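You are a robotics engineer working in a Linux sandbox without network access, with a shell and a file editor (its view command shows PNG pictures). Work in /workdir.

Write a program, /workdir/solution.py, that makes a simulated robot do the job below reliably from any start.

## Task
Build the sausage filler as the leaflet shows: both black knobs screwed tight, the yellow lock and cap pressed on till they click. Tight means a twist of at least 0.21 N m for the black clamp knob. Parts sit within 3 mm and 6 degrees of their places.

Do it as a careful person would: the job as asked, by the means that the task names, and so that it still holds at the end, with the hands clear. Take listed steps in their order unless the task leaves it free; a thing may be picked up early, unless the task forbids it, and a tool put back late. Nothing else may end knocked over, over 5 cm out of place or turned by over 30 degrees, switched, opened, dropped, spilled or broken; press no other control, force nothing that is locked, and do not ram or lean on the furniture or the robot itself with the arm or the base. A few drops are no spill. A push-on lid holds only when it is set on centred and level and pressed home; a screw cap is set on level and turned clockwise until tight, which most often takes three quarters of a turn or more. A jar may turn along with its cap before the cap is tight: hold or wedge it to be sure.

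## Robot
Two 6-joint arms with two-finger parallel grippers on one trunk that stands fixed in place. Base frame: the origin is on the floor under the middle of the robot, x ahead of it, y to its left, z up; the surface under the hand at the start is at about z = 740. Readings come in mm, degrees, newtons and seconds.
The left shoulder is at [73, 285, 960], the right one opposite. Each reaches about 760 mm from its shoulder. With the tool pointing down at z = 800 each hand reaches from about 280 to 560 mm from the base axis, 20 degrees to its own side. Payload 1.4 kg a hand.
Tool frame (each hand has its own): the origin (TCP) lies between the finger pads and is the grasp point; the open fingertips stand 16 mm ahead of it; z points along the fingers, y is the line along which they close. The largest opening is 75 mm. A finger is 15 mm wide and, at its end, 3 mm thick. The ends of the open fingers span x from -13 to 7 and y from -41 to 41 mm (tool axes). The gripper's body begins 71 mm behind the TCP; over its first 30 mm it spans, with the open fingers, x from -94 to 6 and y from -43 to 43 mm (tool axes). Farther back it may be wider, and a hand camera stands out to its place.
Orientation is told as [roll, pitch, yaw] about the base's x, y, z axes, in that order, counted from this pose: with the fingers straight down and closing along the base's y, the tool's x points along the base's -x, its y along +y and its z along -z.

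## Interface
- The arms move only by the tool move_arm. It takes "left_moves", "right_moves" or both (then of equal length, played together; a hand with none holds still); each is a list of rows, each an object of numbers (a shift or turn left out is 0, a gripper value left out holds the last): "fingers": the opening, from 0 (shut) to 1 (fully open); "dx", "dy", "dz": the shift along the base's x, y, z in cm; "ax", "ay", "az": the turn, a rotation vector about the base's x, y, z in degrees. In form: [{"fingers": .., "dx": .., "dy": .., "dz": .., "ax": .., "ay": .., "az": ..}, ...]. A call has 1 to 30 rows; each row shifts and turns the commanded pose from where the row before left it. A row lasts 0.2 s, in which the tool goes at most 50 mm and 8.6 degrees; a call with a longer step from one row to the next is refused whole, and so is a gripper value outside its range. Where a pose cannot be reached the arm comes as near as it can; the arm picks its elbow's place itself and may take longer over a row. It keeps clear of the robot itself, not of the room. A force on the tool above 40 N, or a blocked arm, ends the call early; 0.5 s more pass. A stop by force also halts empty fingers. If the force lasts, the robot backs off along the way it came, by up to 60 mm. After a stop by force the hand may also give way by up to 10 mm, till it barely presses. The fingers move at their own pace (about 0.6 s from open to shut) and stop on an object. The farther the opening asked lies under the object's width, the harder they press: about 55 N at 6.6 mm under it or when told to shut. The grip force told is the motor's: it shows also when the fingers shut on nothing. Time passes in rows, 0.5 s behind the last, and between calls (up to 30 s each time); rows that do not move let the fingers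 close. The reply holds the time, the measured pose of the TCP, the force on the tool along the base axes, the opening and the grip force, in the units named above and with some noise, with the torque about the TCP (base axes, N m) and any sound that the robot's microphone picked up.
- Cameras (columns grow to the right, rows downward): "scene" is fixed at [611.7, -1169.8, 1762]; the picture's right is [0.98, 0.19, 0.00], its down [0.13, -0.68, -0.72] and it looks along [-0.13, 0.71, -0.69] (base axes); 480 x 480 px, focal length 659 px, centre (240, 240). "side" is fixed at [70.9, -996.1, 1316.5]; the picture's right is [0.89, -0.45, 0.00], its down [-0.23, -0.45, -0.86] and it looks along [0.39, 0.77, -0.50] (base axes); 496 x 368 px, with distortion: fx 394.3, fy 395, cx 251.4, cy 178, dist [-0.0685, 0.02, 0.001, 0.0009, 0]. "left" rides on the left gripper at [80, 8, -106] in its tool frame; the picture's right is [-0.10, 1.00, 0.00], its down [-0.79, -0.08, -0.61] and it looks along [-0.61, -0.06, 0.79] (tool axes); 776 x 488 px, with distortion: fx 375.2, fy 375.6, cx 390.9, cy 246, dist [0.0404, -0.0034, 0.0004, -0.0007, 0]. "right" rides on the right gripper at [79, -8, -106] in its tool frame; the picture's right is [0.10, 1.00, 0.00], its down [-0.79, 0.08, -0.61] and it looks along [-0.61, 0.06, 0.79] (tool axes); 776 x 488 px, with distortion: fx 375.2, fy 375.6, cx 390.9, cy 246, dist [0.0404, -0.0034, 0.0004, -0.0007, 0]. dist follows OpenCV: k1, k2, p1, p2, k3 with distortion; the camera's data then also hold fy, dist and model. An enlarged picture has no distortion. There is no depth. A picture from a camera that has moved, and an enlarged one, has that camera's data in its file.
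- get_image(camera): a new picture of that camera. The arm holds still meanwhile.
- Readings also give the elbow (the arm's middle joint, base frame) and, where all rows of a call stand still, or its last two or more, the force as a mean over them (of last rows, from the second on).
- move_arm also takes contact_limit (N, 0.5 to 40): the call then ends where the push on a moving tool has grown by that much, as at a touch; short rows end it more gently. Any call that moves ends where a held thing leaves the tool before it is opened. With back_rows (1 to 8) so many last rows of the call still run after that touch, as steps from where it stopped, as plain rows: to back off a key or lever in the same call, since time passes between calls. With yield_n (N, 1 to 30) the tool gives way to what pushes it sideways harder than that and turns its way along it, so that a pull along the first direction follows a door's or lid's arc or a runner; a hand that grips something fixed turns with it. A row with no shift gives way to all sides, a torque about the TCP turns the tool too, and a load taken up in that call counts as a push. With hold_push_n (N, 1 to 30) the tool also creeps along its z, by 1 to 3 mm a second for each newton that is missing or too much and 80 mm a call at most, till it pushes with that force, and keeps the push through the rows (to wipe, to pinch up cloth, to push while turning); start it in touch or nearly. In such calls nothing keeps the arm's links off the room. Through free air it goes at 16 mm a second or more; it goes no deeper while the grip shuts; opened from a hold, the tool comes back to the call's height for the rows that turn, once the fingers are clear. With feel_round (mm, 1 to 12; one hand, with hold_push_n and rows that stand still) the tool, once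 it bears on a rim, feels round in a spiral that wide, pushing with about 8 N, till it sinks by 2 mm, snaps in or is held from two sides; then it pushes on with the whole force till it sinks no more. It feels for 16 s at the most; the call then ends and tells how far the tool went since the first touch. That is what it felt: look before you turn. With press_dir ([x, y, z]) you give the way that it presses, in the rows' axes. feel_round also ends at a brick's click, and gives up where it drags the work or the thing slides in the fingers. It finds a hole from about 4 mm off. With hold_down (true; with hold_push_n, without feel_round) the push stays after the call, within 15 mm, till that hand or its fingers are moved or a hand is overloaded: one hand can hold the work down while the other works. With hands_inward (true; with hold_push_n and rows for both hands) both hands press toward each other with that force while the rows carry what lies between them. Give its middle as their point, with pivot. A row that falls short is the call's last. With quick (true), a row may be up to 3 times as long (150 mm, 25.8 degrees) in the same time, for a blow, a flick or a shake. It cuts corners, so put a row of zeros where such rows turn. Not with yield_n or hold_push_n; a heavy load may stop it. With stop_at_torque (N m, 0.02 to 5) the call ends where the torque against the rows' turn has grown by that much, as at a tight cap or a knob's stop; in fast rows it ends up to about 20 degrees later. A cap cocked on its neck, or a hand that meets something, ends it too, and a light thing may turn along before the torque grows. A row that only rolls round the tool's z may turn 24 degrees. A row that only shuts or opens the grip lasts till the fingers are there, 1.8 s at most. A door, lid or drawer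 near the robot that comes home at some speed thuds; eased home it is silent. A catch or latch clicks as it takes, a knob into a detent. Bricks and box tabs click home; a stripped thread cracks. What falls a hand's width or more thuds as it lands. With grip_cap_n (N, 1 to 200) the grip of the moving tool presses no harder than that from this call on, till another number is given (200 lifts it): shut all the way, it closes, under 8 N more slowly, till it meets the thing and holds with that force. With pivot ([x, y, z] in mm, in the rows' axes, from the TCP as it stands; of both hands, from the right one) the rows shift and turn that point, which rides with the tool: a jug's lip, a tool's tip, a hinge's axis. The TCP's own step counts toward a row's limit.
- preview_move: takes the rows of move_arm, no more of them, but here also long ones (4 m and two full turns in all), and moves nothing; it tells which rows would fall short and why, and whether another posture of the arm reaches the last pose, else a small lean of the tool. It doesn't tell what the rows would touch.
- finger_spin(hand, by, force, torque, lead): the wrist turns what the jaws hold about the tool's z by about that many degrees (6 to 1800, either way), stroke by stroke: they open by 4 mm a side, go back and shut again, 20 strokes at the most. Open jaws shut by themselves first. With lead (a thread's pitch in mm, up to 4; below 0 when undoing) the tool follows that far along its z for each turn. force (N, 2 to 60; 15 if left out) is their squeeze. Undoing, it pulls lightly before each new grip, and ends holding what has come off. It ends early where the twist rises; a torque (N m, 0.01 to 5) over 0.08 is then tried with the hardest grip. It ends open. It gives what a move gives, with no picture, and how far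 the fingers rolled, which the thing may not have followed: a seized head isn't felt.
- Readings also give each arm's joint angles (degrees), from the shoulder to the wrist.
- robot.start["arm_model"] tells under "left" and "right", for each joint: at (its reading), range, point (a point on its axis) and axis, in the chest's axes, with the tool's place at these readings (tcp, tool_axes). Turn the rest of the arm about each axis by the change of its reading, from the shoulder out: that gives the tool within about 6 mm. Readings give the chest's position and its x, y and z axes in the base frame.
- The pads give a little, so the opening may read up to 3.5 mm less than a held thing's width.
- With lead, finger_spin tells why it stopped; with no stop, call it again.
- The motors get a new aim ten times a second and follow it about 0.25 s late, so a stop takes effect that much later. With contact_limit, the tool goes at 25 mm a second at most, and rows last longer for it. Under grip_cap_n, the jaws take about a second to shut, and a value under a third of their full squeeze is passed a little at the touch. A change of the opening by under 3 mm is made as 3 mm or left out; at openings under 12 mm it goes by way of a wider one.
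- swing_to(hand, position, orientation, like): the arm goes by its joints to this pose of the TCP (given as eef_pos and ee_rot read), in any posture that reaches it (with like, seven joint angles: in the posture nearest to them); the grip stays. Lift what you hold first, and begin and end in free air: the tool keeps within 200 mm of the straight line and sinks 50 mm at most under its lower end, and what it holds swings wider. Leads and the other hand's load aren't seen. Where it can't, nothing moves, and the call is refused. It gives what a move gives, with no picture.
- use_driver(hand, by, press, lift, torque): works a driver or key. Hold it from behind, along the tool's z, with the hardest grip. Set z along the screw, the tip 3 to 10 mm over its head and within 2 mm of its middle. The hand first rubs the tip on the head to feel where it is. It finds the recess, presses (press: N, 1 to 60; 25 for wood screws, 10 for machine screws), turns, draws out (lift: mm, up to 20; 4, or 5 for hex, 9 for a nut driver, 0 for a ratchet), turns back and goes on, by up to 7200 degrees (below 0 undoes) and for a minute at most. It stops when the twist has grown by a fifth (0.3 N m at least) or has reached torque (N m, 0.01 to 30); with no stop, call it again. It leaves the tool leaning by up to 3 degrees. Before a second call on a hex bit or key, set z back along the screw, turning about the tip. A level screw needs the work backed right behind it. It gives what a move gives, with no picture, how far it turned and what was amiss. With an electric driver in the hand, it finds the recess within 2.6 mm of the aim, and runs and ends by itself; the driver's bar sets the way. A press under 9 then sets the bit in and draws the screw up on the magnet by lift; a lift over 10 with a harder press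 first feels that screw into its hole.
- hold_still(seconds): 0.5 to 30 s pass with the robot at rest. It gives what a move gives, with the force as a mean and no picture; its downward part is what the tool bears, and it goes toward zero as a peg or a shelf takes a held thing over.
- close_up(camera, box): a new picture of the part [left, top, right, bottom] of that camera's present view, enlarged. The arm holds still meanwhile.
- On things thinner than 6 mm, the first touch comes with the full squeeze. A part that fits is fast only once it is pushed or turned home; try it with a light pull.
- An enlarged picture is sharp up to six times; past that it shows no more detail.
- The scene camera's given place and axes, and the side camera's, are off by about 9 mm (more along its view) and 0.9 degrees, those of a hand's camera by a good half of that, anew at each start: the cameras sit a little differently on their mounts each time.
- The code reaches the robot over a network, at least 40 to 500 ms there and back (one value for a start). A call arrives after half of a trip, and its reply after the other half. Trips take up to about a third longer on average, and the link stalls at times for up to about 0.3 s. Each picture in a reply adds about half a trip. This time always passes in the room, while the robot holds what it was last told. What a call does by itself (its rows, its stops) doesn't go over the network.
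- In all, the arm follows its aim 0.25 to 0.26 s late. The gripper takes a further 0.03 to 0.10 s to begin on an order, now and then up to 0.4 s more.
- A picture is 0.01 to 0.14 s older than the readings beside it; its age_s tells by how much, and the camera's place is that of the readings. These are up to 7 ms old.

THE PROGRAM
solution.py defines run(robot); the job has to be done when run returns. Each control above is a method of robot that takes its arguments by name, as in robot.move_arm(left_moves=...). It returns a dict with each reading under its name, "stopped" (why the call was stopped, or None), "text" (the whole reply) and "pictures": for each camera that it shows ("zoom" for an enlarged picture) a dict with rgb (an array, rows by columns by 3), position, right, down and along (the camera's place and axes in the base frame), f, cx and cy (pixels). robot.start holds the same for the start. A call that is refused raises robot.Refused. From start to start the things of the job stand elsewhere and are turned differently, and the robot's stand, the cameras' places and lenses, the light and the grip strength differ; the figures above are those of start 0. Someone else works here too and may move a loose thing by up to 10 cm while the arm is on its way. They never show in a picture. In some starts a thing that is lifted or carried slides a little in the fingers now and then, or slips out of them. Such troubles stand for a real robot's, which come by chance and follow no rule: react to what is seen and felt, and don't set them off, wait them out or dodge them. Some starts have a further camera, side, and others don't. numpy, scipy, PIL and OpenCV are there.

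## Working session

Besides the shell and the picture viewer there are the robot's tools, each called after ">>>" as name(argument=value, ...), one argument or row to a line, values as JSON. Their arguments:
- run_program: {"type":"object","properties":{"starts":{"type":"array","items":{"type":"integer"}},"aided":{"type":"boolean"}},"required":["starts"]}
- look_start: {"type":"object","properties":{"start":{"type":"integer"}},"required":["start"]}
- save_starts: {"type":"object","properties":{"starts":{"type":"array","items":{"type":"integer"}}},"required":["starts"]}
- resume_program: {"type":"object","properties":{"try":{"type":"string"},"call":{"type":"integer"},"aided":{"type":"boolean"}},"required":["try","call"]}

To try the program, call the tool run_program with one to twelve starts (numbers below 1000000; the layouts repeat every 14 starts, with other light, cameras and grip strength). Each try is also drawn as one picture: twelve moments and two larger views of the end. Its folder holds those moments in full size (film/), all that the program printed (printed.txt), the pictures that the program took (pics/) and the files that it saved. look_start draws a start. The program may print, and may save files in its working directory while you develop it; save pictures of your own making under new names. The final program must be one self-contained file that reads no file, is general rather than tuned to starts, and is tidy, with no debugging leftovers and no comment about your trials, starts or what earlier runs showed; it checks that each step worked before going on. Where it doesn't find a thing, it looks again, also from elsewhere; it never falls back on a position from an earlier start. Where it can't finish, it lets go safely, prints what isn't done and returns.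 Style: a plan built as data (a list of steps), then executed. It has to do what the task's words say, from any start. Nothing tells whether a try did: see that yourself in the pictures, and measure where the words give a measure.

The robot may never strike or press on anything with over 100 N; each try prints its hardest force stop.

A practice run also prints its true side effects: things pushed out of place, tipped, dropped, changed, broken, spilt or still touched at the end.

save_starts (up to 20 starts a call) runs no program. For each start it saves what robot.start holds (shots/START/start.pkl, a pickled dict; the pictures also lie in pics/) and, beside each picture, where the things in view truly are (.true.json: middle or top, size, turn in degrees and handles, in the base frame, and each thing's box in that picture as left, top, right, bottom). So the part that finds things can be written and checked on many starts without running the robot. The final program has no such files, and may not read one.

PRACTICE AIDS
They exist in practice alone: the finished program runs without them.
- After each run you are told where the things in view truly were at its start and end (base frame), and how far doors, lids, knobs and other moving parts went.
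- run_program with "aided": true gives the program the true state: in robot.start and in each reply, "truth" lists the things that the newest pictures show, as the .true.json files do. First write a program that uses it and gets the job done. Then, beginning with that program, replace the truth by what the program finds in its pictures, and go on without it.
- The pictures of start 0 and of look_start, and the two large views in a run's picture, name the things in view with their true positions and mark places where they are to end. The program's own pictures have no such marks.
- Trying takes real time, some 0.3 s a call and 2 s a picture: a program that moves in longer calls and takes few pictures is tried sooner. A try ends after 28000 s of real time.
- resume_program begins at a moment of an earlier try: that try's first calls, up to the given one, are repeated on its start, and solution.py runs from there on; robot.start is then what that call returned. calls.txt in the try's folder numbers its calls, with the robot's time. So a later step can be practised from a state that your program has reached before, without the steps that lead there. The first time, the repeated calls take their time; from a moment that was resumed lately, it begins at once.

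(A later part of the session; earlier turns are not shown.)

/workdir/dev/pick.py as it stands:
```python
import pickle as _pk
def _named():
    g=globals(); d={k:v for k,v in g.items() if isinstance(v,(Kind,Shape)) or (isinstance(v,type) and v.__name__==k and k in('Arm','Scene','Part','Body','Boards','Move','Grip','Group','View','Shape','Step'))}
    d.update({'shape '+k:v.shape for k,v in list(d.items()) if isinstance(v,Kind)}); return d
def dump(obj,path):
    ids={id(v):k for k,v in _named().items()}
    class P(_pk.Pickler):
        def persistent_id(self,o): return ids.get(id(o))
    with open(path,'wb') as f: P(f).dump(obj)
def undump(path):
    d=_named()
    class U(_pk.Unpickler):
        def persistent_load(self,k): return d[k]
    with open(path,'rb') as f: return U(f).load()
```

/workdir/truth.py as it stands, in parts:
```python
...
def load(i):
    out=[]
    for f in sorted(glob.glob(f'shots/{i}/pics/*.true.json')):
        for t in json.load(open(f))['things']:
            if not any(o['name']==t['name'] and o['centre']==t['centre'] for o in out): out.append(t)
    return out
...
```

```bash
cd /workdir; cat dev/harness.py dev/x1.py dev/x3.py dev/traces.py; cat dev/off.py; ls dev
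```

```text
# ================================================================ dev harness
import os, pickle, time, sys, traceback
exec(open('/workdir/dev/pick.py').read())
np.set_printoptions(precision=1, suppress=True, linewidth=200)
LOG = open('log.txt', 'w'); DEPTH = [0]; SPY = [None]
NAMES = {'nozzle': 'filling nozzle', 'yellow lock': 'yellow nozzle lock', 'blue ring': 'blue sealing ring', 'barrel': 'filler barrel',
         'piston': 'piston', 'red bridge': 'red bridge', 'washer': 'nylon washer', 'black knob': 'black clamp knob',
         'hand wheel': 'hand wheel', 'yellow cap': 'yellow spindle cap'}


def log(*a):
    s = SPY[0]
    print('%4d %6.1f %s%s' % (s.n, s.clock, ' ' * DEPTH[0], ' '.join('%.2f' % x if isinstance(x, float) else str(x) for x in a)), file=LOG, flush=True)


class Spy:
    def __init__(self, robot, n):
        self._r, self.start, self.n, self.clock, self.truth, self.replies = robot, robot.start, n, robot.start.get('clock', 0.0), None, open('replies.txt', 'w')

    def watch(self):
        seen = vars(self).setdefault('seen', {})
        for t in self.truth or []:
            old = seen.get(t['name'])
            if old is not None and norm(np.subtract(old, t['centre'])[:2]) > 15 and t['name'] not in ('nylon washer', 'black clamp knob') and max(old[2], t['centre'][2]) - min(old[2], t['centre'][2]) < 3 and abs(old[2] - seen.get('z' + t['name'])) < 3:
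                log('MOVED', t['name'], old, t['centre'])
            seen[t['name']] = t['centre']; seen.setdefault('z' + t['name'], t['centre'][2])

    def __getattr__(self, name):
        f = getattr(self._r, name)

        def g(**kw):
            r = f(**kw); self.n += 1; self.clock = r.get('clock', self.clock); self.truth = r.get('truth', self.truth); self.watch()
            if 'left_force' in r:
                opts = {k: v for k, v in kw.items() if 'moves' not in k}
                print(self.n, name, opts, r['text'].split('truth')[0][:1500], file=self.replies, flush=True)
                extra = [l for l in r['text'].split('\n') if l and not l.startswith(('left_', 'right_', 'clock', 'chest', 'truth')) and 'joints allow' not in l and not l.startswith('stops so far')]
                if r['stopped'] or name != 'move_arm' or set(opts) or extra:
                    log('!', name, opts, ' / '.join(extra)[:400])
            return r
        return g


def true_of(name, near=None):
    c = [t for t in (SPY[0].truth or []) if t['name'] == name]
    return c and min(c, key=lambda t: 0 if near is None else norm(np.array(t['centre']) - near))


def true_base():
    t = true_of('sausage filler base')
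    return t and shift(*t['centre'][:2], TABLE) @ turn('z', t['yaw']) @ shift(0, 5)


def tell(self, part):
    """estimate against truth, absolute and relative to the base"""
    t, b = true_of(NAMES[part.kind.name], part.middle), true_base()
    if not t: return 'no truth'
    s = 'err %s' % (part.middle - t['centre'])
    if b is not None and len(b):
        s += ' on base est %s true %s' % (carry(inverse(self.scene.base.at), part.middle), carry(inverse(b), t['centre']))
    return s + ' tilt %.1f/%s yaw %.1f/%.1f' % (lean(part.at), t.get('tilt'), bearing(part.at[:, 0]), t['yaw'])


def rel(self, part):
    t, b = true_of(NAMES[part.kind.name], part.middle), true_base()
    if not t or not len(b): return 'no truth'
    e = carry(inverse(self.scene.base.at), part.middle); u = carry(inverse(b), t['centre'])
    return 'true %s relerr %s base %s tilt %.1f/%s yaw %.1f/%.0f' % (u, e - u, between(b, self.scene.base.at)[[0, 1, 2, 5]], lean(part.at), t.get('tilt'), bearing((inverse(self.scene.base.at) @ part.at)[:, 0]), wrap(t['yaw'] - bearing(b[:, 0])))


def snap(tag, view, bodies, others=()):
    cv2.imwrite('ov/%04d_%s.jpg' % (SPY[0].n, tag), drawn_on(view, bodies, others))


def drawn_on(view, bodies, others):
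    im = np.clip((np.exp(view.tone) - 25) * 1.2, 0, 255).astype(np.uint8)
    for b in bodies:
        t = Trace(view, b, (*bodies, *others))
        for u, v in t.project()[1] if len(t.contours) else ():
            cv2.circle(im, (int(u * 16), int(v * 16)), 16, (0, 255, 0), -1, cv2.LINE_AA, 4)
    os.makedirs('ov', exist_ok=True)
    return im[::-1, ::-1, ::-1]


def brief(x):
    if isinstance(x, Arm): return x.name
    if isinstance(x, Part): return x.kind.name
    if isinstance(x, Step): return '%s %s' % (x.action, x.kind and x.kind.name)
    if isinstance(x, Move): return 'Move(%s tilt %.0f->%.0f cost %.1f%s)' % (x.arm.name, 180 - lean(x.source @ x.grip.tool), 180 - lean(x.goal @ x.grip.tool), x.cost, ' rough' * x.grip.rough)
    if isinstance(x, np.ndarray): return str(x[:3, 3]) if x.shape == (4, 4) else str(x) if x.size < 8 else '.'
    if isinstance(x, (list, dict, Grip)): return '.'
    return '%.2f' % x if isinstance(x, float) else str(x)[:60]


def trace(name, after=None, quiet=False):
    if not hasattr(Builder, name): return
    f = getattr(Builder, name)

    def g(self, *a, **k):
        head = ' '.join([name, *map(brief, a), *('%s=%s' % (n, brief(v)) for n, v in k.items())])
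        if not quiet: log(head)
        DEPTH[0] += 1
        try: r = f(self, *a, **k)
        finally: DEPTH[0] -= 1
        try: more = after(self, *a) if after else ''
        except Exception as e: more = 'TRACE ' + repr(e)
        if quiet or after: log(head if quiet else '=' + name, '->', brief(r), more)
        return r
    setattr(Builder, name, g)


_fit = fit
LAST = {}


def fit(views, bodies, others=(), reaches=(3, 1.5, 0.7)):
    r = _fit(views, bodies, others, reaches); LAST['fit'] = (views, bodies, others, r); return r


_refit = refit


def refit(views, body, others, *a, **k):
    r = _refit(views, body, others, *a, **k); LAST['fit'] = (views, [body], others, [r]); return r


def shown(tag):
    views, bodies, others, r = LAST['fit']; snap(tag, views[-1], bodies, others); return 'sup %.2f/%d' % r[0]


def state(arm): return 'q %s F %s' % (arm.joints.round(), arm.force.round())
def moved(self, arm, tool, *_): return 'miss %s F %s' % (between(arm.tool, tool), arm.force.round())


def base_err(self):
    b = true_base()
    return 'base err %s' % between(b, self.scene.base.at) if b is not None and len(b) else ''


_learn = Arm.learn
LAG = open('lag.txt', 'w')


def learn(self):
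    print(SPY[0].n, self.side, 0 if self.held is None else self.held.kind.weight, *np.r_[self.reading, self.aim - self.reading, self.push, self.driven, (self.lag_terms(self.joints, self.driven) * self.lag).sum(-1), self.moved].round(3), file=LAG, flush=True)
    _learn(self)


Arm.learn = learn
_aims = Arm.aims


def aims(self, path, force=(0, 0, 0)):
    self.moved = path[-1] - self.joints
    return _aims(self, path, force)


Arm.aims = aims
exec(open('/workdir/dev/traces.py').read())


def checkpoint(b, k):
    dump(dict(arms=b.arms, rest={n: v for n, v in vars(b).items() if n not in ('rig', 'arms', 'views')}, k=k), 'state_%d.pkl' % SPY[0].n)
    log('#### checkpoint before step', k, 'cpu %.0f' % time.process_time())


def run(robot):
    first = 0
    spy = SPY[0] = Spy(robot, RESUME[1] if RESUME else 0)
    if RESUME:
        D = undump('/workdir/runs/%s/state_%d.pkl' % RESUME); b = Builder.__new__(Builder); b.rig = Rig.__new__(Rig)
        b.rig.robot, b.rig.heard = spy, ''; b.arms = b.rig.arms = D['arms']; b.watcher = None; vars(b).update(D['rest']); first = D['k']
        for a in b.arms:
            if not hasattr(a, 'lag'): a.lag, a.doubt = np.c_[PLAY, np.tile((0.055, -0.02, 0), (6, 1))], np.tile(np.diag([0.15, 0.025, 0.025, 0.15]) ** 2, (6, 1, 1))
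    else:
        b = Builder(spy)
    try:
        experiment(b, first)
    except Exception as e:
        log('CRASH', traceback.format_exc()); print('CRASH', repr(e)[:200]); checkpoint(b, LAST.get('k', first))
    print('calls', spy.n, 'clock %.0f cpu %.0f' % (spy.clock, time.process_time()))


def steps(b, first, last=99):
    for k in range(first, min(len(PLAN), last)):
        LAST['k'] = k
        b.do(PLAN[k]); checkpoint(b, k + 1)
def experiment(b, first):
    for p in b.scene.parts:
        if not hasattr(p, 'stance'):
            p.place = p.seat; p.stance = lying(p.kind, p.kind.perch)[0]
            if p.seat is None: p.lay(p.at)
    for k in range(first, 9):
        LAST['k'] = k
        b.do(PLAN[k])
        checkpoint(b, k + 1)
def experiment(b, first):
    arm = b.arms[1]; knob = [p for p in b.scene.loose if p.kind is KNOB][0]
    axis = b.scene.base.at @ shift(ROD_X, 0, 183)
    def about(tool, a): return axis @ turn('z', a) @ inverse(axis) @ tool
    def report(tag):
        b.rig.look(arm, box(knob, 10))
        t = true_of('black clamp knob', knob.middle)
        log(tag, 'true', t and (t['centre'][2], t['yaw']), 'base', true_of('sausage filler base')['yaw'], 'tool z %.1f head %.1f' % (arm.tool[2, 3] - TABLE, bearing(-arm.tool[:, 0])), 'lag', arm.aim - arm.push - arm.reading, 'F', arm.force.round(), 'Tz %.2f' % arm.torque[2])
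    tool = about(arm.tool, -90); lo, hi, now = -95, 90, 90
    for stroke in range(8):
        z = arm.tool[2, 3] - tool[2, 3]
        path = arm.solve(np.array([shift(z=z - (now - a) / 288) @ about(tool, a) for a in np.linspace(now, lo, 40)]))
        ended = b.rig.follow({arm: path}, 30, free=False, force=-1 * UP, stop_at_torque=0.2)
        report('s%d %s' % (stroke, ended))
        if not ended and arm.tool[2, 3] - TABLE < 200.5:
            checkpoint(b, 9)
            tool = arm.tool
            for k in range(1, 14):
                b.rig.send({arm: arm.aims(arm.solve(np.array([about(tool, -1.5 * k)])))}, 3); report('t%d' % k)
                if 'crack' in b.rig.heard: break
            b.glide(arm, arm.tool, free=False); report('relaxed')
            b.rig.fingers(arm, 44); report('open'); b.rise(arm, 30)
            checkpoint(b, 9)
            return
        now = bearing(-arm.tool[:, 0]) - bearing(-tool[:, 0]); z = arm.tool[2, 3] - tool[2, 3]
        b.glide(arm, arm.tool, free=False); b.rig.fingers(arm, 44)
        b.rig.follow({arm: arm.solve(np.array([shift(z=z) @ about(tool, a) for a in np.linspace(now, hi, 40)]))}, 35); now = hi
        b.settle(arm, shift(z=z) @ about(tool, hi), np.array([0, 0, 10.]), 1.5, 3)
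        b.rig.fingers(arm, 0)
for n in ('do','survey','fetch','park','lay_down','insert','fit_part','press_home','screw','drag','recover','look_again','clear_way'): trace(n)
trace('drive', lambda s, arm, *a: state(arm), True)
trace('glide', moved, True)
trace('settle', moved, True)
trace('take', lambda s, part, move: 'opening %.1f' % move.arm.opening)
trace('sight', lambda s, arm, part, *a: shown('sight') + ' ' + tell(s, part), True)
trace('sight_held', lambda s, arm, *a: shown('held') + ' open %.1f ' % arm.opening + tell(s, arm.held).split(' on base')[0] + ' tilt %.1f' % lean(arm.held.at), True)
def shown4(tag):
    views, bodies, others, r = LAST['fit']
    ims = [cv2.resize(drawn_on(v, bodies, others), (776, 488)) for v in views]; ims += [ims[0] * 0] * (4 - len(ims))
    cv2.imwrite('ov/%04d_%s.jpg' % (SPY[0].n, tag), np.vstack([np.hstack(ims[:2]), np.hstack(ims[2:])]))
    return 'sup ' + ' '.join('%.2f/%d' % x for x in r)
trace('compare', lambda s, arm, part, *a: shown4('cmp') + ' ' + rel(s, part), True)
trace('let_go', None, True)
trace('rub', moved, True)
trace('engage', lambda s, arm, seat, *a: 'offset %s' % s.offset(arm.held, seat))
trace('lower', lambda s, arm, seat, *a: 'offset %s' % s.offset(arm.held, seat))
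# offline helpers
import glob, json, pickle, os, sys, time
for f in sorted(glob.glob('/workdir/src/[a-y]_*.py')): exec(compile(open(f).read(),f,'exec'))
np.set_printoptions(precision=2, suppress=True, linewidth=170)
from PIL import Image
def loadpic(stem):
    p=json.load(open(stem+'.json')); p['rgb']=np.array(Image.open(stem+'.png').convert('RGB')); return p
def overlay(view,bodies,others=(),scale=1,rot=True,gain=1.0,box=None):
    im=cv2.resize(np.clip((np.exp(view.tone)-25)*float(gain),0,255).astype(np.uint8),None,fx=scale,fy=scale,interpolation=cv2.INTER_CUBIC)
    for b in bodies:
        t=Trace(view,b,(*bodies,*others))
        if len(t.contours)==0: continue
        for u,v in (t.project()[1]+0.5)*scale-0.5: cv2.circle(im,(int(u*16),int(v*16)),16,(0,255,0),-1,cv2.LINE_AA,4)
    if box is not None: im=im[int(box[1]*scale):int(box[3]*scale),int(box[0]*scale):int(box[2]*scale)]
    return im[::-1,::-1] if rot else im
def sheet(ims,cols=2,out='/tmp/m.png',scale=1):
    w=max(i.shape[1] for i in ims);h=max(i.shape[0] for i in ims)
    W=Image.new('RGB',(w*cols,h*((len(ims)+cols-1)//cols)))
    for k,i in enumerate(ims): W.paste(Image.fromarray(np.ascontiguousarray(i)),((k%cols)*w,(k//cols)*h))
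    if scale!=1: W=W.resize((int(W.width*scale),int(W.height*scale)),Image.LANCZOS)
    W.save(out)
def dimfit(make,d,keys,pairs,free,reaches=(2,1,0.6,0.4),others=()):
    """pairs: list of (view, body); all bodies get shape make(d); free: bodies with slack"""
    from scipy.optimize import least_squares
    for reach in reaches:
        sh=make(d); tr=[]
        for v,b in pairs:
            b.shape=sh; t=Trace(v,b,(b,*others)); t.eye=carry(inverse(b.at),v.eye); allc=sh.contours(t.eye)
            t.mask=v.sees(carry(b.at,allc[:,:3]),(b,*others))
            if t.mask.sum()<4: continue
            t.search(reach); _,miss,_,w=t.misfit(0.5*reach); _,px,_,n=t.project()
            t.n=n; t.e=px+n*(miss*t.scale)[:,None]; t.w=np.sqrt(w); tr.append(t)
        a0=[b.at for b in free]; x0=np.array([d[k] for k in keys],float); nf=6*len(free)
        sl=np.concatenate([b.slack for b in free])
        def res(x):
            for i,b in enumerate(free): b.at=nudged(a0[i],x[6*i:6*i+6])
            dd=dict(d); dd.update(zip(keys,x[nf:])); s=make(dd); r=[0.3*x[:nf]/sl,0.05*(x[nf:]-x0)]
            for t in tr:
                c=s.contours(t.eye)
                if len(c)!=len(t.mask): r.append(np.zeros(len(t.w))); continue
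                c=c[t.mask]
                r.append(t.w*((t.view.project(carry(t.body.at,c[:,:3]))[0]-t.e)*t.n).sum(1))
            return np.concatenate(r)
        s=least_squares(res,np.r_[np.zeros(nf),x0],loss='soft_l1',f_scale=0.7,diff_step=None,max_nfev=8); r=res(s.x)
        d.update(zip(keys,s.x[nf:].tolist()))
    for v,b in pairs: b.shape=make(d)
    print({k:round(d[k],2) for k in keys},'rms px %.2f'%np.sqrt(np.mean(r**2)))

def load_run(path):
    D=pickle.load(open(path+'/log.pkl','rb')); arms={}
    for l in D['log']:
        if l['h'] not in arms:
            a=arms[l['h']]=Arm.__new__(Arm); a.name=l['h']; a.side=1 if l['h']=='left' else -1; a.offsets=np.zeros(6); a.root=np.eye(4); a.mount=a.seen_mount=l['mount']; a.opening=l['opening']; a.held=None
    return D,arms
def mkview(arms,l):
    a=arms[l['h']]; a.sensed=l['sensed']; a.opening=l['opening']; return a.view(l['pic'])

def load_cal(st):
    D,arms=load_run(f'runs/012_start{st}'); c,B=pickle.load(open('dev/cal012.pkl','rb'))[st]
    for h,a in arms.items(): a.offsets,a.mount,a.root=c[h]
    return D,arms,B

def load_survey(st):
    import glob as g
    D=pickle.load(open(g.glob(f'/workdir/runs/01[67]_start{st}/survey.pkl')[0],'rb')); arms={}
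    for v in D['arms']:
        a=Arm.__new__(Arm); vars(a).update(v); a.push=np.zeros(6); arms[a.name]=a
    return arms,[(arms[h],q,p) for h,q,p in D['shots']],D['base']
LAYOUTS=pickle.load(open('/workdir/dev/layouts.pkl','rb'))
def nameof(t):
    if hasattr(t,'kind'): return t.kind.name
    for k,v in globals().items():
        if v is getattr(t,'shape',0): return k
    return type(t).__name__
def why(arm,joints,opening,obstacles,load=None):
    own = hand_skin(opening) if load is None else np.vstack([hand_skin(opening), load])
    L=link_points(arm,joints); P=np.vstack([carry(arm.tools(joints),own),L]); rest=np.r_[np.zeros(len(own)-len(HAND_MARGINS)),np.full(len(L),LINK_RADIUS+5)]
    R=[(t.gaps(P)-np.r_[HAND_MARGINS,rest],nameof(t)) for t in (Body(STAND,np.eye(4)),*obstacles)]+[(P[:,2]-TABLE-np.r_[TABLE_MARGINS,rest],'table')]
    g,n=min(R,key=lambda r:r[0].min()); k=g.argmin()
    return '%s %.1f at %s'%(n,g[k],own[k].round() if k<len(own) else 'link%d'%(k-len(own)))
import collections
def why_take(arms,S,part,rough=True,n=6):
    C=collections.Counter()
    for arm in arms:
        grips=[g for g in part.kind.grips if rough or not g.rough]; src=part.at@part.kind.symmetry
        H=hold_costs(arm,grips,src,HOVER)
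        for g,h in zip(grips,H):
            for k in np.flatnonzero(np.isfinite(h)):
                T=src[k]@g.tool
                if has_room(arm,T,g.opening,HOVER,S.obstacles()): C[arm.name,'ok','rough'*g.rough]+=1
                else:
                    J=arm.solve(np.array([shift(z=z)@T for z in spaced(0,HOVER,14)])); j=clearance(arm,J,g.opening,S.obstacles()).argmin()
                    C[arm.name,why(arm,J[j],g.opening,S.obstacles()).rsplit(' at',1)[0].rsplit(' ',1)[0]]+=1
    return C.most_common(12)
def why_seat(arms,S,part,seat,rise):
    C=collections.Counter()
    for arm in arms:
        grips=[g for g in part.kind.grips if not g.rough]; src=seat@part.kind.symmetry
        H=hold_costs(arm,grips,src,rise); ob=S.obstacles(part)
        for g,h in zip(grips,H):
            for k in np.flatnonzero(np.isfinite(h)):
                T=src[k]@g.tool
                if has_room(arm,T,freed(g),rise,ob): C[arm.name,'ok',round(180-lean(T))]+=1
                else:
                    J=arm.solve(np.array([shift(z=z)@T for z in spaced(0,rise,14)])); j=clearance(arm,J,freed(g),ob).argmin()
                    C[arm.name,why(arm,J[j],freed(g),ob).rsplit(' at',1)[0].rsplit(' ',1)[0]]+=1
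    return C.most_common(12)
def scatter(x,y,cols,title='',size=(420,330)):
    W,H=size; im=np.full((H,W,3),255,np.uint8); x=np.asarray(x,float); y=np.asarray(y,float)
    def ticks(v):
        lo,hi=v.min(),v.max(); hi=max(hi,lo+1e-3); s=10**np.floor(np.log10((hi-lo)/4)); s*=[k for k in (1,2,5,10) if (hi-lo)/(s*k)<=8][0]
        return np.floor(lo/s)*s,np.ceil(hi/s)*s,s
    x0,x1,xs=ticks(x); y0,y1,ys=ticks(y); X=lambda v:int(40+(v-x0)/(x1-x0)*(W-50)); Y=lambda v:int(H-22-(v-y0)/(y1-y0)*(H-40))
    for v in np.arange(x0,x1+xs/2,xs): cv2.line(im,(X(v),Y(y0)),(X(v),Y(y1)),(220,220,220)); cv2.putText(im,'%g'%round(v,3),(X(v)-10,H-6),0,.38,(0,0,0))
    for v in np.arange(y0,y1+ys/2,ys): cv2.line(im,(X(x0),Y(v)),(X(x1),Y(v)),(220,220,220)); cv2.putText(im,'%g'%round(v,3),(2,Y(v)+4),0,.38,(0,0,0))
    C=[(220,0,0),(255,160,0),(0,0,220),(0,190,220),(0,150,0),(150,0,150),(0,0,0),(130,130,130),(120,70,0),(255,0,255)]
    for a,b,c in zip(x,y,cols): cv2.circle(im,(X(a),Y(b)),2,C[int(c)%10],-1)
    cv2.putText(im,title,(45,13),0,.45,(0,0,0)); return im
basefit.py
cal011.pkl
cal012.pkl
cams006.pkl
cams006b.pkl
dims.py
e1.py
e10.py
e11.py
e2.py
e3.py
e4.py
e5.py
e6.py
e7.py
e8.py
e9.py
fingerfit.py
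fkerr.py
fkerr2.py
frames.py
harness.py
kin.py
lagshow.py
layouts.pkl
lg.sh
lib0.py
off.py
pick.py
scene0.pkl
scene1.pkl
scene10.pkl
scene11.pkl
scene12.pkl
scene13.pkl
scene2.pkl
scene3.pkl
scene4.pkl
scene5.pkl
scene6.pkl
scene7.pkl
scene8.pkl
scene9.pkl
sceneb0.pkl
sceneb1.pkl
sceneb10.pkl
sceneb11.pkl
sceneb12.pkl
sceneb13.pkl
sceneb2.pkl
sceneb3.pkl
sceneb4.pkl
sceneb5.pkl
sceneb6.pkl
sceneb7.pkl
sceneb8.pkl
sceneb9.pkl
sight012.pkl
sub.py
t1.py
t10.py
t11.py
t12.py
t13.py
t2.py
t3.py
t4.py
t5.py
t6.py
t7.py
t8.py
t9.py
traces.py
x1.py
x2.py
x3.py
```

```bash
cd /workdir; ls shots | head -30; ls runs | tail -20; ls runs/027_start11; python3 - <<'E'
import pickle
L=pickle.load(open('dev/layouts.pkl','rb'))
print(type(L))
l=L[0]
for t in l: print(t)
E
cat dev/t9.py dev/t10.py dev/t11.py dev/pick.py dev/lg.sh mont.py; du -sh runs; df -h /workdir | tail -1
```

```text
0
1
10
11
12
13
2
3
4
5
6
7
8
9
017_start11
017_start12
017_start13
017_start7
017_start8
017_start9
018_start2
018_start3
018_start7
019_start11
019_start3
019_start7
020_start11
021_start11
022_start11
023_start11
024_start11
025_start11
026_start11
027_start11
calls.txt
film
film.png
lag.txt
log.txt
pics
printed.txt
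replies.txt
solution.py
state_517.pkl
state_548.pkl
<class 'dict'>
{'name': 'sausage filler base', 'centre': [525.0, -126.0, 841.0], 'size': [190.0, 130.0, 203.0], 'yaw': -24.0, 'tilt': 0, 'foot_top_z': [740.0, 943.0], 'box': [187, 225, 331, 354]}
{'name': 'filling nozzle', 'centre': [523.0, 26.0, 753.0], 'size': [36.0, 90.0, 36.0], 'yaw': -100.0, 'tilt': 7, 'foot_top_z': [730.0, 776.0], 'box': [367, 252, 398, 325]}
{'name': 'blue sealing ring', 'centre': [420.0, 264.0, 756.0], 'size': [90.0, 90.0, 4.0], 'yaw': -80.0, 'tilt': 0, 'foot_top_z': [754.0, 758.0], 'box': [561, 151, 652, 228]}
{'name': 'filler barrel', 'centre': [641.0, 125.0, 795.0], 'size': [90.0, 90.0, 110.0], 'yaw': 160.0, 'tilt': 0, 'foot_top_z': [740.0, 850.0], 'box': [428, 309, 518, 422]}
{'name': 'piston', 'centre': [631.0, 299.0, 829.0], 'size': [82.0, 82.0, 179.0], 'yaw': 65.0, 'tilt': 0, 'foot_top_z': [740.0, 919.0], 'box': [587, 291, 615, 313]}
{'name': 'red bridge', 'centre': [580.0, -393.0, 761.0], 'size': [176.0, 44.0, 10.0], 'yaw': -79.0, 'tilt': 0, 'foot_top_z': [756.0, 766.0], 'box': [-12, 336, 126, 400]}
{'name': 'nylon washer', 'centre': [453.0, -368.0, 742.0], 'size': [24.0, 24.0, 4.0], 'yaw': 61.0, 'tilt': 0, 'foot_top_z': [740.0, 744.0], 'box': [-10, 269, 15, 289]}
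{'name': 'nylon washer', 'centre': [318.0, -423.0, 742.0], 'size': [24.0, 24.0, 4.0], 'yaw': 117.0, 'tilt': 0, 'foot_top_z': [740.0, 744.0]}
{'name': 'hand wheel', 'centre': [402.0, -561.0, 747.0], 'size': [90.0, 90.0, 14.0], 'yaw': 2.0, 'tilt': 0, 'foot_top_z': [740.0, 754.0]}
{'name': 'yellow nozzle lock', 'centre': [297.0, -84.0, 746.0], 'size': [40.0, 13.0, 27.0], 'yaw': 175.0, 'tilt': 90, 'foot_top_z': [740.0, 753.0], 'box': [206, 74, 253, 131]}
{'name': 'black clamp knob', 'centre': [373.0, -207.0, 748.0], 'size': [30.0, 30.0, 17.0], 'yaw': 1.0, 'tilt': 0, 'foot_top_z': [740.0, 757.0], 'box': [97, 184, 142, 219]}
{'name': 'black clamp knob', 'centre': [638.0, -260.0, 748.0], 'size': [30.0, 30.0, 17.0], 'yaw': -173.0, 'tilt': 0, 'foot_top_z': [740.0, 757.0]}
{'name': 'yellow spindle cap', 'centre': [344.0, -153.0, 748.0], 'size': [18.0, 18.0, 17.0], 'yaw': -119.0, 'tilt': 0, 'foot_top_z': [740.0, 757.0], 'box': [153, 152, 182, 178]}
{'name': 'washer rest', 'centre': [390.0, -290.0, 747.0], 'size': [96.0, 40.0, 14.0], 'yaw': -90.0, 'tilt': 0, 'foot_top_z': [740.0, 754.0], 'box': [-10, 196, 106, 249]}
{'name': 'nozzle rest', 'centre': [430.0, 70.0, 748.0], 'size': [56.0, 90.0, 15.0], 'yaw': -90.0, 'tilt': 0, 'foot_top_z': [740.0, 755.0], 'box': [389, 173, 447, 251]}
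{'name': 'lock rest', 'centre': [390.0, 160.0, 746.0], 'size': [60.0, 36.0, 12.0], 'yaw': -90.0, 'tilt': 0, 'foot_top_z': [740.0, 752.0], 'box': [474, 151, 541, 195]}
{'name': 'seal board', 'centre': [420.0, 264.0, 747.0], 'size': [100.0, 100.0, 14.0], 'yaw': -80.0, 'tilt': 0, 'foot_top_z': [740.0, 754.0]}
{'name': 'bridge rest', 'centre': [580.0, -393.0, 748.0], 'size': [150.0, 56.0, 16.0], 'yaw': -79.0, 'tilt': 0, 'foot_top_z': [740.0, 756.0]}
exec(open('dev/off.py').read()); exec(open('dev/pick.py').read())
NAMES={'nozzle':'filling nozzle','yellow lock':'yellow nozzle lock','blue ring':'blue sealing ring','barrel':'filler barrel','piston':'piston','red bridge':'red bridge','washer':'nylon washer','black knob':'black clamp knob','hand wheel':'hand wheel','yellow cap':'yellow spindle cap'}
for st in map(int,sys.argv[1:]):
    arms,shots,base=load_survey(st); t0=time.process_time()
    S=Scene(base); S.take_in(shots)
    e=[min(norm((p.middle-t['centre'])[:2]) for t in LAYOUTS[st] if t['name']==NAMES[p.kind.name]) for p in S.parts]
    ring=[t['yaw'] for t in LAYOUTS[st] if 'ring' in t['name']][0]
    print(st,len(S.parts),'worst %.0f'%max(e),[k.name for k in KINDS if S.lacks(k)],'board yaw off %.0f'%wrap(bearing(S.rests[RING].at[:,0])-ring,180),'%.0f s'%(time.process_time()-t0),flush=True)
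    dump((list(arms.values()),S),f'dev/scene{st}.pkl')
exec(open('dev/off.py').read()); exec(open('dev/pick.py').read())
for st in map(int,sys.argv[1:]):
    arms,S=undump(f'dev/scene{st}.pkl'); out=[]
    for it in range(4):
        t0=time.process_time()
        s0=np.r_[S.base.at[:2,3],bearing(S.base.at[:,0])]; out.append('%s idle %.1f'%(s0.round(),bench_costs(arms,s0[None])[0]))
        D=plan_draws(arms,S)
        if not D: break
        for i,d in enumerate(D):
            h=plan_hitch(arms,d,S.obstacles(S.base,*d.in_the_way))
            if h: break
        if not h: out.append('NO HITCH'); break
        out.append('-> #%d %s rod %d pull %s cost %.1f %s %.1fs'%(i,h[0].name,d.rod,d.pull.round(),d.cost,[p.kind.name for p in d.in_the_way],time.process_time()-t0))
        for p in d.in_the_way:
            t0=time.process_time(); m=plan_parking(arms,S,p,d.swept,S.obstacles())
            out.append('   park %s %s %.1fs'%(p.kind.name,m and (m.arm.name,m.goal[:2,3].round(),round(m.cost,1)),time.process_time()-t0))
            if m: p.at=m.goal
        S.move_base(d.poses[-1])
    print(st,'\n   '.join(out),flush=True); dump((arms,S),f'dev/sceneb{st}.pkl')
exec(open('dev/off.py').read()); exec(open('dev/pick.py').read())
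for st in map(int,sys.argv[1:]):
    arms,S=undump(f'dev/sceneb{st}.pkl'); out=[]
    for step in PLAN[1:]:
        if step.kind is None: continue
        t0=time.process_time(); seat=S.base.at@step.seat; rise=step.entries[0]+14
        part=[p for p in S.loose if p.kind is step.kind][0]; o=step.kind.name.split()[-1]
        m=plan_move(arms,part,seat,rise,S.obstacles(),S.obstacles(part))
        if m is None:
            m=plan_parking(arms,S,part,footprint(S.base,40),S.obstacles(),seat,rise)
            o+=' PARK' if m else ' NOPARK'
            if m: o+='(%s%s)'%(m.arm.name[0],' rough'*m.grip.rough); part.at=m.goal; m=plan_move(arms,part,seat,rise,S.obstacles(),S.obstacles(part))
        if m:
            a=m.arm; T=m.goal@m.grip.tool; o+=' %s t%.0f c%.1f'%(a.name[0],180-lean(T),m.cost)
            a.sensed=rest_posture(a)-a.offsets; a.opening=m.grip.opening; a.held=None; ob=S.obstacles()+[Limb([b for b in arms if b is not a][0])]
            q=a.solve(shift(z=HOVER)@m.source@m.grip.tool); w=route(a,q,ob); o+=' r%s'%(w and len(w)-2)
            a.sensed=q-a.offsets; a.held=part; a.grip=inverse(m.grip.tool); a.opening=m.grip.width; ob.remove(part)
            w=route(a,a.solve(shift(z=rise)@T),ob); o+=',%s'%(w and len(w)-2); a.held=None; a.sensed=rest_posture(a)-a.offsets
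        else: o+=' FAIL'
        part.seat=step.seat; S.move_base(S.base.at); out.append(o+' %.0fs'%(time.process_time()-t0))
    print(st,' | '.join(out),flush=True)
import pickle as _pk
def _named():
    g=globals(); d={k:v for k,v in g.items() if isinstance(v,(Kind,Shape)) or (isinstance(v,type) and v.__name__==k and k in('Arm','Scene','Part','Body','Boards','Move','Grip','Group','View','Shape','Step'))}
    d.update({'shape '+k:v.shape for k,v in list(d.items()) if isinstance(v,Kind)}); return d
def dump(obj,path):
    ids={id(v):k for k,v in _named().items()}
    class P(_pk.Pickler):
        def persistent_id(self,o): return ids.get(id(o))
    with open(path,'wb') as f: P(f).dump(obj)
def undump(path):
    d=_named()
    class U(_pk.Unpickler):
        def persistent_load(self,k): return d[k]
    with open(path,'rb') as f: return U(f).load()
#!/bin/bash
# lg.sh run from to [width]
awk -v a=$2 -v b=$3 '$1>=a && $1<=b' /workdir/runs/$1/log.txt | grep -vE '^ *[0-9]+ +[0-9.]+ +(line_up|engage|lower|insert|fetch|fit_part) ' | sed -E 's/ -> None//; s/ +/ /g; s/\[ /[/g; s/ \]/]/g; s/ on base//; s/ free=False//; s/\.0?([] ])/\1/g' | cut -c1-${4:-200}
import sys
from PIL import Image
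def mont(files,out,cols=2,scale=1.0,crop=None):
    ims=[Image.open(f).convert('RGB') for f in files]
    if crop: ims=[i.crop(crop) for i in ims]
    ims=[i.resize((int(i.width*scale),int(i.height*scale)),Image.LANCZOS) for i in ims]
    w=max(i.width for i in ims);h=max(i.height for i in ims)
    rows=(len(ims)+cols-1)//cols
    W=Image.new('RGB',(w*cols,h*rows))
    for k,i in enumerate(ims): W.paste(i,((k%cols)*w,(k//cols)*h))
    W.save(out)
if __name__=='__main__':
    mont(sys.argv[3:],'/tmp/m.png',int(sys.argv[1]),float(sys.argv[2]))
1.8G	runs
/dev/vda        252G  3.3G   78G   4% /
```

View /workdir/start0/pics/000_side.png

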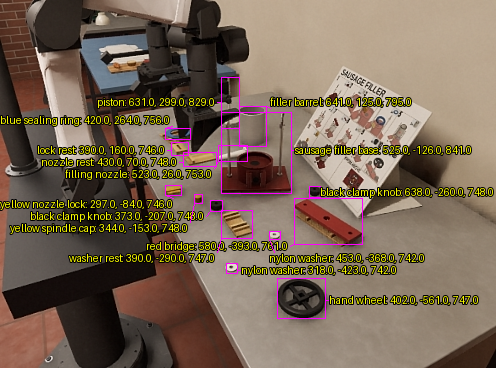

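```bash
cd /workdir; cat dev/x2.py | head -40; grep -h "grasp_force" runs/0[12]*/replies.txt | awk '{print $1,$2}' | sort | uniq -c | sort -k3 -n -r | awk '$3>30' | head -5; for d in runs/019* runs/018*; do echo $d $(grep -h "grasp_force" $d/replies.txt | awk '{print $2}' | sort -n | tail -1); done; tail -30 runs/027_start11/log.txt | cut -c1-200; tail -32 runs/027_start11/replies.txt | cut -c1-200
```

```text
def experiment(b, first):
    step = PLAN[9]; step.stop = 12.0
    for p in b.scene.loose:
        if p.kind is KNOB and p.at[0, 3] < 300: b.scene.parts.remove(p)
    move = b.fetch(step)
    arm, seat = move.arm, shift(z=-step.release) @ inverse(b.scene.base.at) @ move.goal
    b.insert(arm, step, seat)
    knob = arm.held
    b.compare(arm, knob, seat[:3, 3] + 20 * UP)
    checkpoint(b, 9)
    axis = b.scene.base.at @ shift(*seat[:3, 3])
    def about(tool, a): return axis @ turn('z', a) @ inverse(axis) @ tool
    def report(tag):
        b.rig.look(arm, box(knob, 10))
        t = true_of('black clamp knob', knob.middle)
        log(tag, 'true', t and (t['centre'], t['yaw'], t['tilt']), 'base', true_of('sausage filler base')['yaw'], 'tool z %.1f head %.1f' % (arm.tool[2, 3] - TABLE, bearing(-arm.tool[:, 0])), 'lag', arm.aim - arm.push - arm.reading, 'F', arm.force.round(), 'Tz %.2f' % arm.torque[2], 'open', arm.opening)
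    b.glide(arm, arm.tool, free=False); report('in')
    tool = arm.tool
    angles = np.arange(-180, 181, 5.0)
    J = arm.solve(np.array([about(tool, a) for a in angles]))
    ok = np.isfinite(strain(arm, J)); ok[ok] &= clearance(arm, J[ok], 42, b.scene.obstacles(knob)) > 0
    log('ok', angles[ok][[0, -1]], ok.sum(), 'tilt', 180 - lean(tool))
    lo, hi = max(angles[ok][0], -100), min(angles[ok][-1], 100); now = 0
    for stroke in range(7):
        while now > lo:
            to = max(now - 45, lo)
            z = arm.tool[2, 3] - tool[2, 3]
            path = arm.solve(np.array([shift(z=z) @ about(tool, a) for a in np.linspace(now, to, 12)]))
            b.rig.follow({arm: path}, 30, free=False, force=-2 * UP); now = to
            report('s%d %d' % (stroke, now))
            if abs((arm.aim - arm.push - arm.reading)[5]) > 5: checkpoint(b, 9); return
        arm.held = None; z = arm.tool[2, 3] - tool[2, 3]
        b.glide(arm, arm.tool, free=False); b.rig.fingers(arm, 44); report('open')
        b.rig.follow({arm: arm.solve(np.array([shift(z=z) @ about(tool, a) for a in np.linspace(lo, hi, 40)]))}, 35); now = hi
        b.settle(arm, shift(z=z) @ about(tool, hi), np.array([0, 0, 10.]), 1.5, 3)
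        b.rig.fingers(arm, 0); report('shut')
    checkpoint(b, 9)
      1 right_grasp_force: 58.5
      3 right_grasp_force: 58.4
      3 right_grasp_force: 58.3
      1 right_grasp_force: 58.2
      1 right_grasp_force: 58.1
runs/019_start11 55.6
runs/019_start3 58.5
runs/019_start7 53.6
runs/018_start2 50.9
runs/018_start3 40.5
runs/018_start7 54.5
 500 1130.6 ! move_arm {'stop_at_torque': 0.2} 
 501 1134.7 ! move_arm {'stop_at_torque': 0.2} 
 502 1134.7 s3 True true (932.0, -172.0) base -88.00 tool z 198.4 head -92.8 lag [-0.4  1.2 -1.5 -0.2 -0.4  1.1] F [-8. -2.  1.] Tz 0.10
 503 1137.0 glide right [ 422.1 -304.   938.4] free=False -> True miss [ 0.2  0.6  0.2 -0.   0.2  0.3] F [-8. -1.  0.]
 506 1148.6 settle right [ 421.8 -309.4  938.4] [ 0.  0. 10.] 1.50 3 -> None miss [-0.4 -0.  -0.7 -0.1  0.2 -0.2] F [-7.  2. -1.]
 508 1159.1 ! move_arm {'stop_at_torque': 0.2} 
 509 1163.2 ! move_arm {'stop_at_torque': 0.2} 
 510 1163.2 s4 True true (932.0, 5.0) base -88.00 tool z 198.1 head -92.4 lag [-0.4  1.3 -1.6 -0.1 -0.4  1.5] F [-6. -2. -0.] Tz 0.12
 511 1165.5 glide right [ 421.6 -303.8  938.1] free=False -> True miss [ 0.   0.7 -0.2  0.1 -0.   0.2] F [-7. -1.  0.]
 514 1177.1 settle right [ 421.8 -309.4  938.1] [ 0.  0. 10.] 1.50 3 -> None miss [ 0.  -0.3 -0.  -0.2  0.   0. ] F [-8.  1. -2.]
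 516 1184.2 ! move_arm {'stop_at_torque': 0.2} stopped in row 14 (right hand): the torque grew by the amount asked; the commanded pose is now the measured one
 517 1184.2 s5 False true (932.0, -50.0) base -88.00 tool z 198.0 head 36.6 lag [ 0.  -0.   0.1 -0.  -0.  -0. ] F [-3.  2.  0.] Tz -0.17
 517 1184.2 #### checkpoint before step 9 cpu 2
 519 1186.5 t1 true (932.0, -50.0) base -88.00 tool z 197.8 head 36.5 lag [ 0.6 -1.2  0.8 -1.1  1.4  2.2] F [ 3. -3.  0.] Tz 0.25
 521 1188.8 t2 true (932.0, -50.0) base -88.00 tool z 197.7 head 35.9 lag [ 0.5 -1.6  1.3 -1.7  1.4  3.1] F [ 6. -4.  2.] Tz 0.40
 523 1191.3 t3 true (932.0, -51.0) base -88.00 tool z 197.8 head 34.9 lag [ 0.4 -1.7  1.6 -2.1  1.2  3.5] F [ 6. -4.  1.] Tz 0.43
 525 1193.7 t4 true (932.0, -53.0) base -88.00 tool z 197.9 head 33.3 lag [ 0.5 -1.7  1.5 -2.   1.4  3.4] F [ 7. -3.  3.] Tz 0.44
 527 1196.0 t5 true (932.0, -53.0) base -88.00 tool z 197.8 head 32.0 lag [ 0.5 -1.6  1.4 -1.8  1.5  3.6] F [ 7. -4.  2.] Tz 0.51
 529 1198.3 t6 true (932.0, -54.0) base -88.00 tool z 197.6 head 30.8 lag [ 0.5 -1.6  1.3 -1.7  1.5  3.7] F [ 6. -4.  2.] Tz 0.49
 531 1200.7 t7 true (932.0, -54.0) base -88.00 tool z 197.6 head 29.4 lag [ 0.5 -1.5  1.1 -1.4  1.5  3.7] F [ 6. -4.  2.] Tz 0.50
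 533 1203.0 t8 true (932.0, -54.0) base -88.00 tool z 197.2 head 27.9 lag [ 0.5 -1.5  1.  -1.2  1.5  3.7] F [ 4. -3.  1.] Tz 0.44
 535 1205.4 t9 true (932.0, -55.0) base -88.00 tool z 197.6 head 26.4 lag [ 0.5 -1.5  1.1 -1.2  1.6  3.6] F [ 6. -3.  1.] Tz 0.39
 537 1207.7 t10 true (932.0, -55.0) base -88.00 tool z 197.7 head 23.9 lag [ 0.4 -1.5  1.1 -1.2  1.3  2.7] F [ 7. -3.  1.] Tz 0.27
 539 1210.1 t11 true (932.0, -55.0) base -88.00 tool z 197.4 head 22.9 lag [ 0.6 -1.6  1.3 -1.5  1.7  3.4] F [ 6. -3. -0.] Tz 0.36
 541 1212.5 t12 true (932.0, -55.0) base -88.00 tool z 197.6 head 21.9 lag [ 0.6 -1.6  1.3 -1.6  1.7  3.8] F [ 6. -3.  2.] Tz 0.46
 543 1214.8 t13 true (932.0, -56.0) base -88.00 tool z 197.8 head 20.7 lag [ 0.6 -1.6  1.4 -1.8  1.7  4. ] F [ 6. -4.  1.] Tz 0.53
 544 1217.1 glide right [ 421.3 -307.8  937.8] free=False -> True miss [-0.  -0.6  0.   0.1 -0.   0.2] F [ 3. -2. -0.]
 545 1217.1 relaxed true (932.0, -56.0) base -88.00 tool z 197.6 head 20.5 lag [ 0.4 -1.1  0.6 -0.5  0.7  0.7] F [ 3. -2. -0.] Tz -0.06
 547 1219.1 open true (932.0, -56.0) base -88.00 tool z 197.7 head 20.6 lag [ 0.4 -1.1  0.6 -0.5  0.6  0.7] F [ 0. -1. -2.] Tz -0.07
 548 1222.4 #### checkpoint before step 9 cpu 3
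right_force: [0.2, -1.1, -1.5]
right_mean force: [1.4, -0.82, -0.88]
right_ft_torque: [0.0, -0.04, -0.07]
right_gripper_width: 44.1
right_grasp_force: 0.0
right_joint angles: [-3.8, 3.4, 0.0, 114.4, 33.1, 76.9, -22.6]
right_elbow: [96.0, -301.9, 1224.1]
right joints allow a turn about the tool's z of: [150.0, -90.0]
chest position: [0.0, -0.0, 960.1]
chest axes: [[1.0, 0.0, 0.0], [0.0, 1.0, 0.0], [0.0, 0.0, 1.0]]
548 move_arm {} clock: 1222.4
left_eef_pos: [353.0, -148.5, 1066.4]
left_ee_rot: [-12.2, -42.3, -55.2]
left_force: [0.3, -0.8, 0.1]
left_mean force: [0.1, -0.38, 0.29]
left_ft_torque: [0.03, 0.02, 0.02]
left_gripper_width: 0.0
left_grasp_force: 38.9
left_joint angles: [52.7, 36.7, 0.0, 43.8, 57.6, 76.1, -1.9]
left_elbow: [168.0, 159.1, 1171.9]
right_eef_pos: [423.0, -301.6, 962.0]
right_ee_rot: [0.0, -31.0, 22.4]
right_force: [-0.2, -0.5, -4.0]
right_mean force: [0.14, -0.65, -4.03]
right_ft_torque: [0.01, -0.07, -0.08]
right_gripper_width: 44.1
right_grasp_force: 0.1
right_joint angles: [-3.6, 3.0, 0.0, 107.9, 40.8, 76.9, -22.7]
right_elbow: [93.8, -301.9, 1224.1]
right joints allow a turn about the tool's z of: [150.0, -90.0]
chest position: [0.0, -0.0, 960.1]
chest axes: [[1.0, 0.0, 0.0], [0.0, 1.0, 0.0], [0.0, 0.0, 1.0]]
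```

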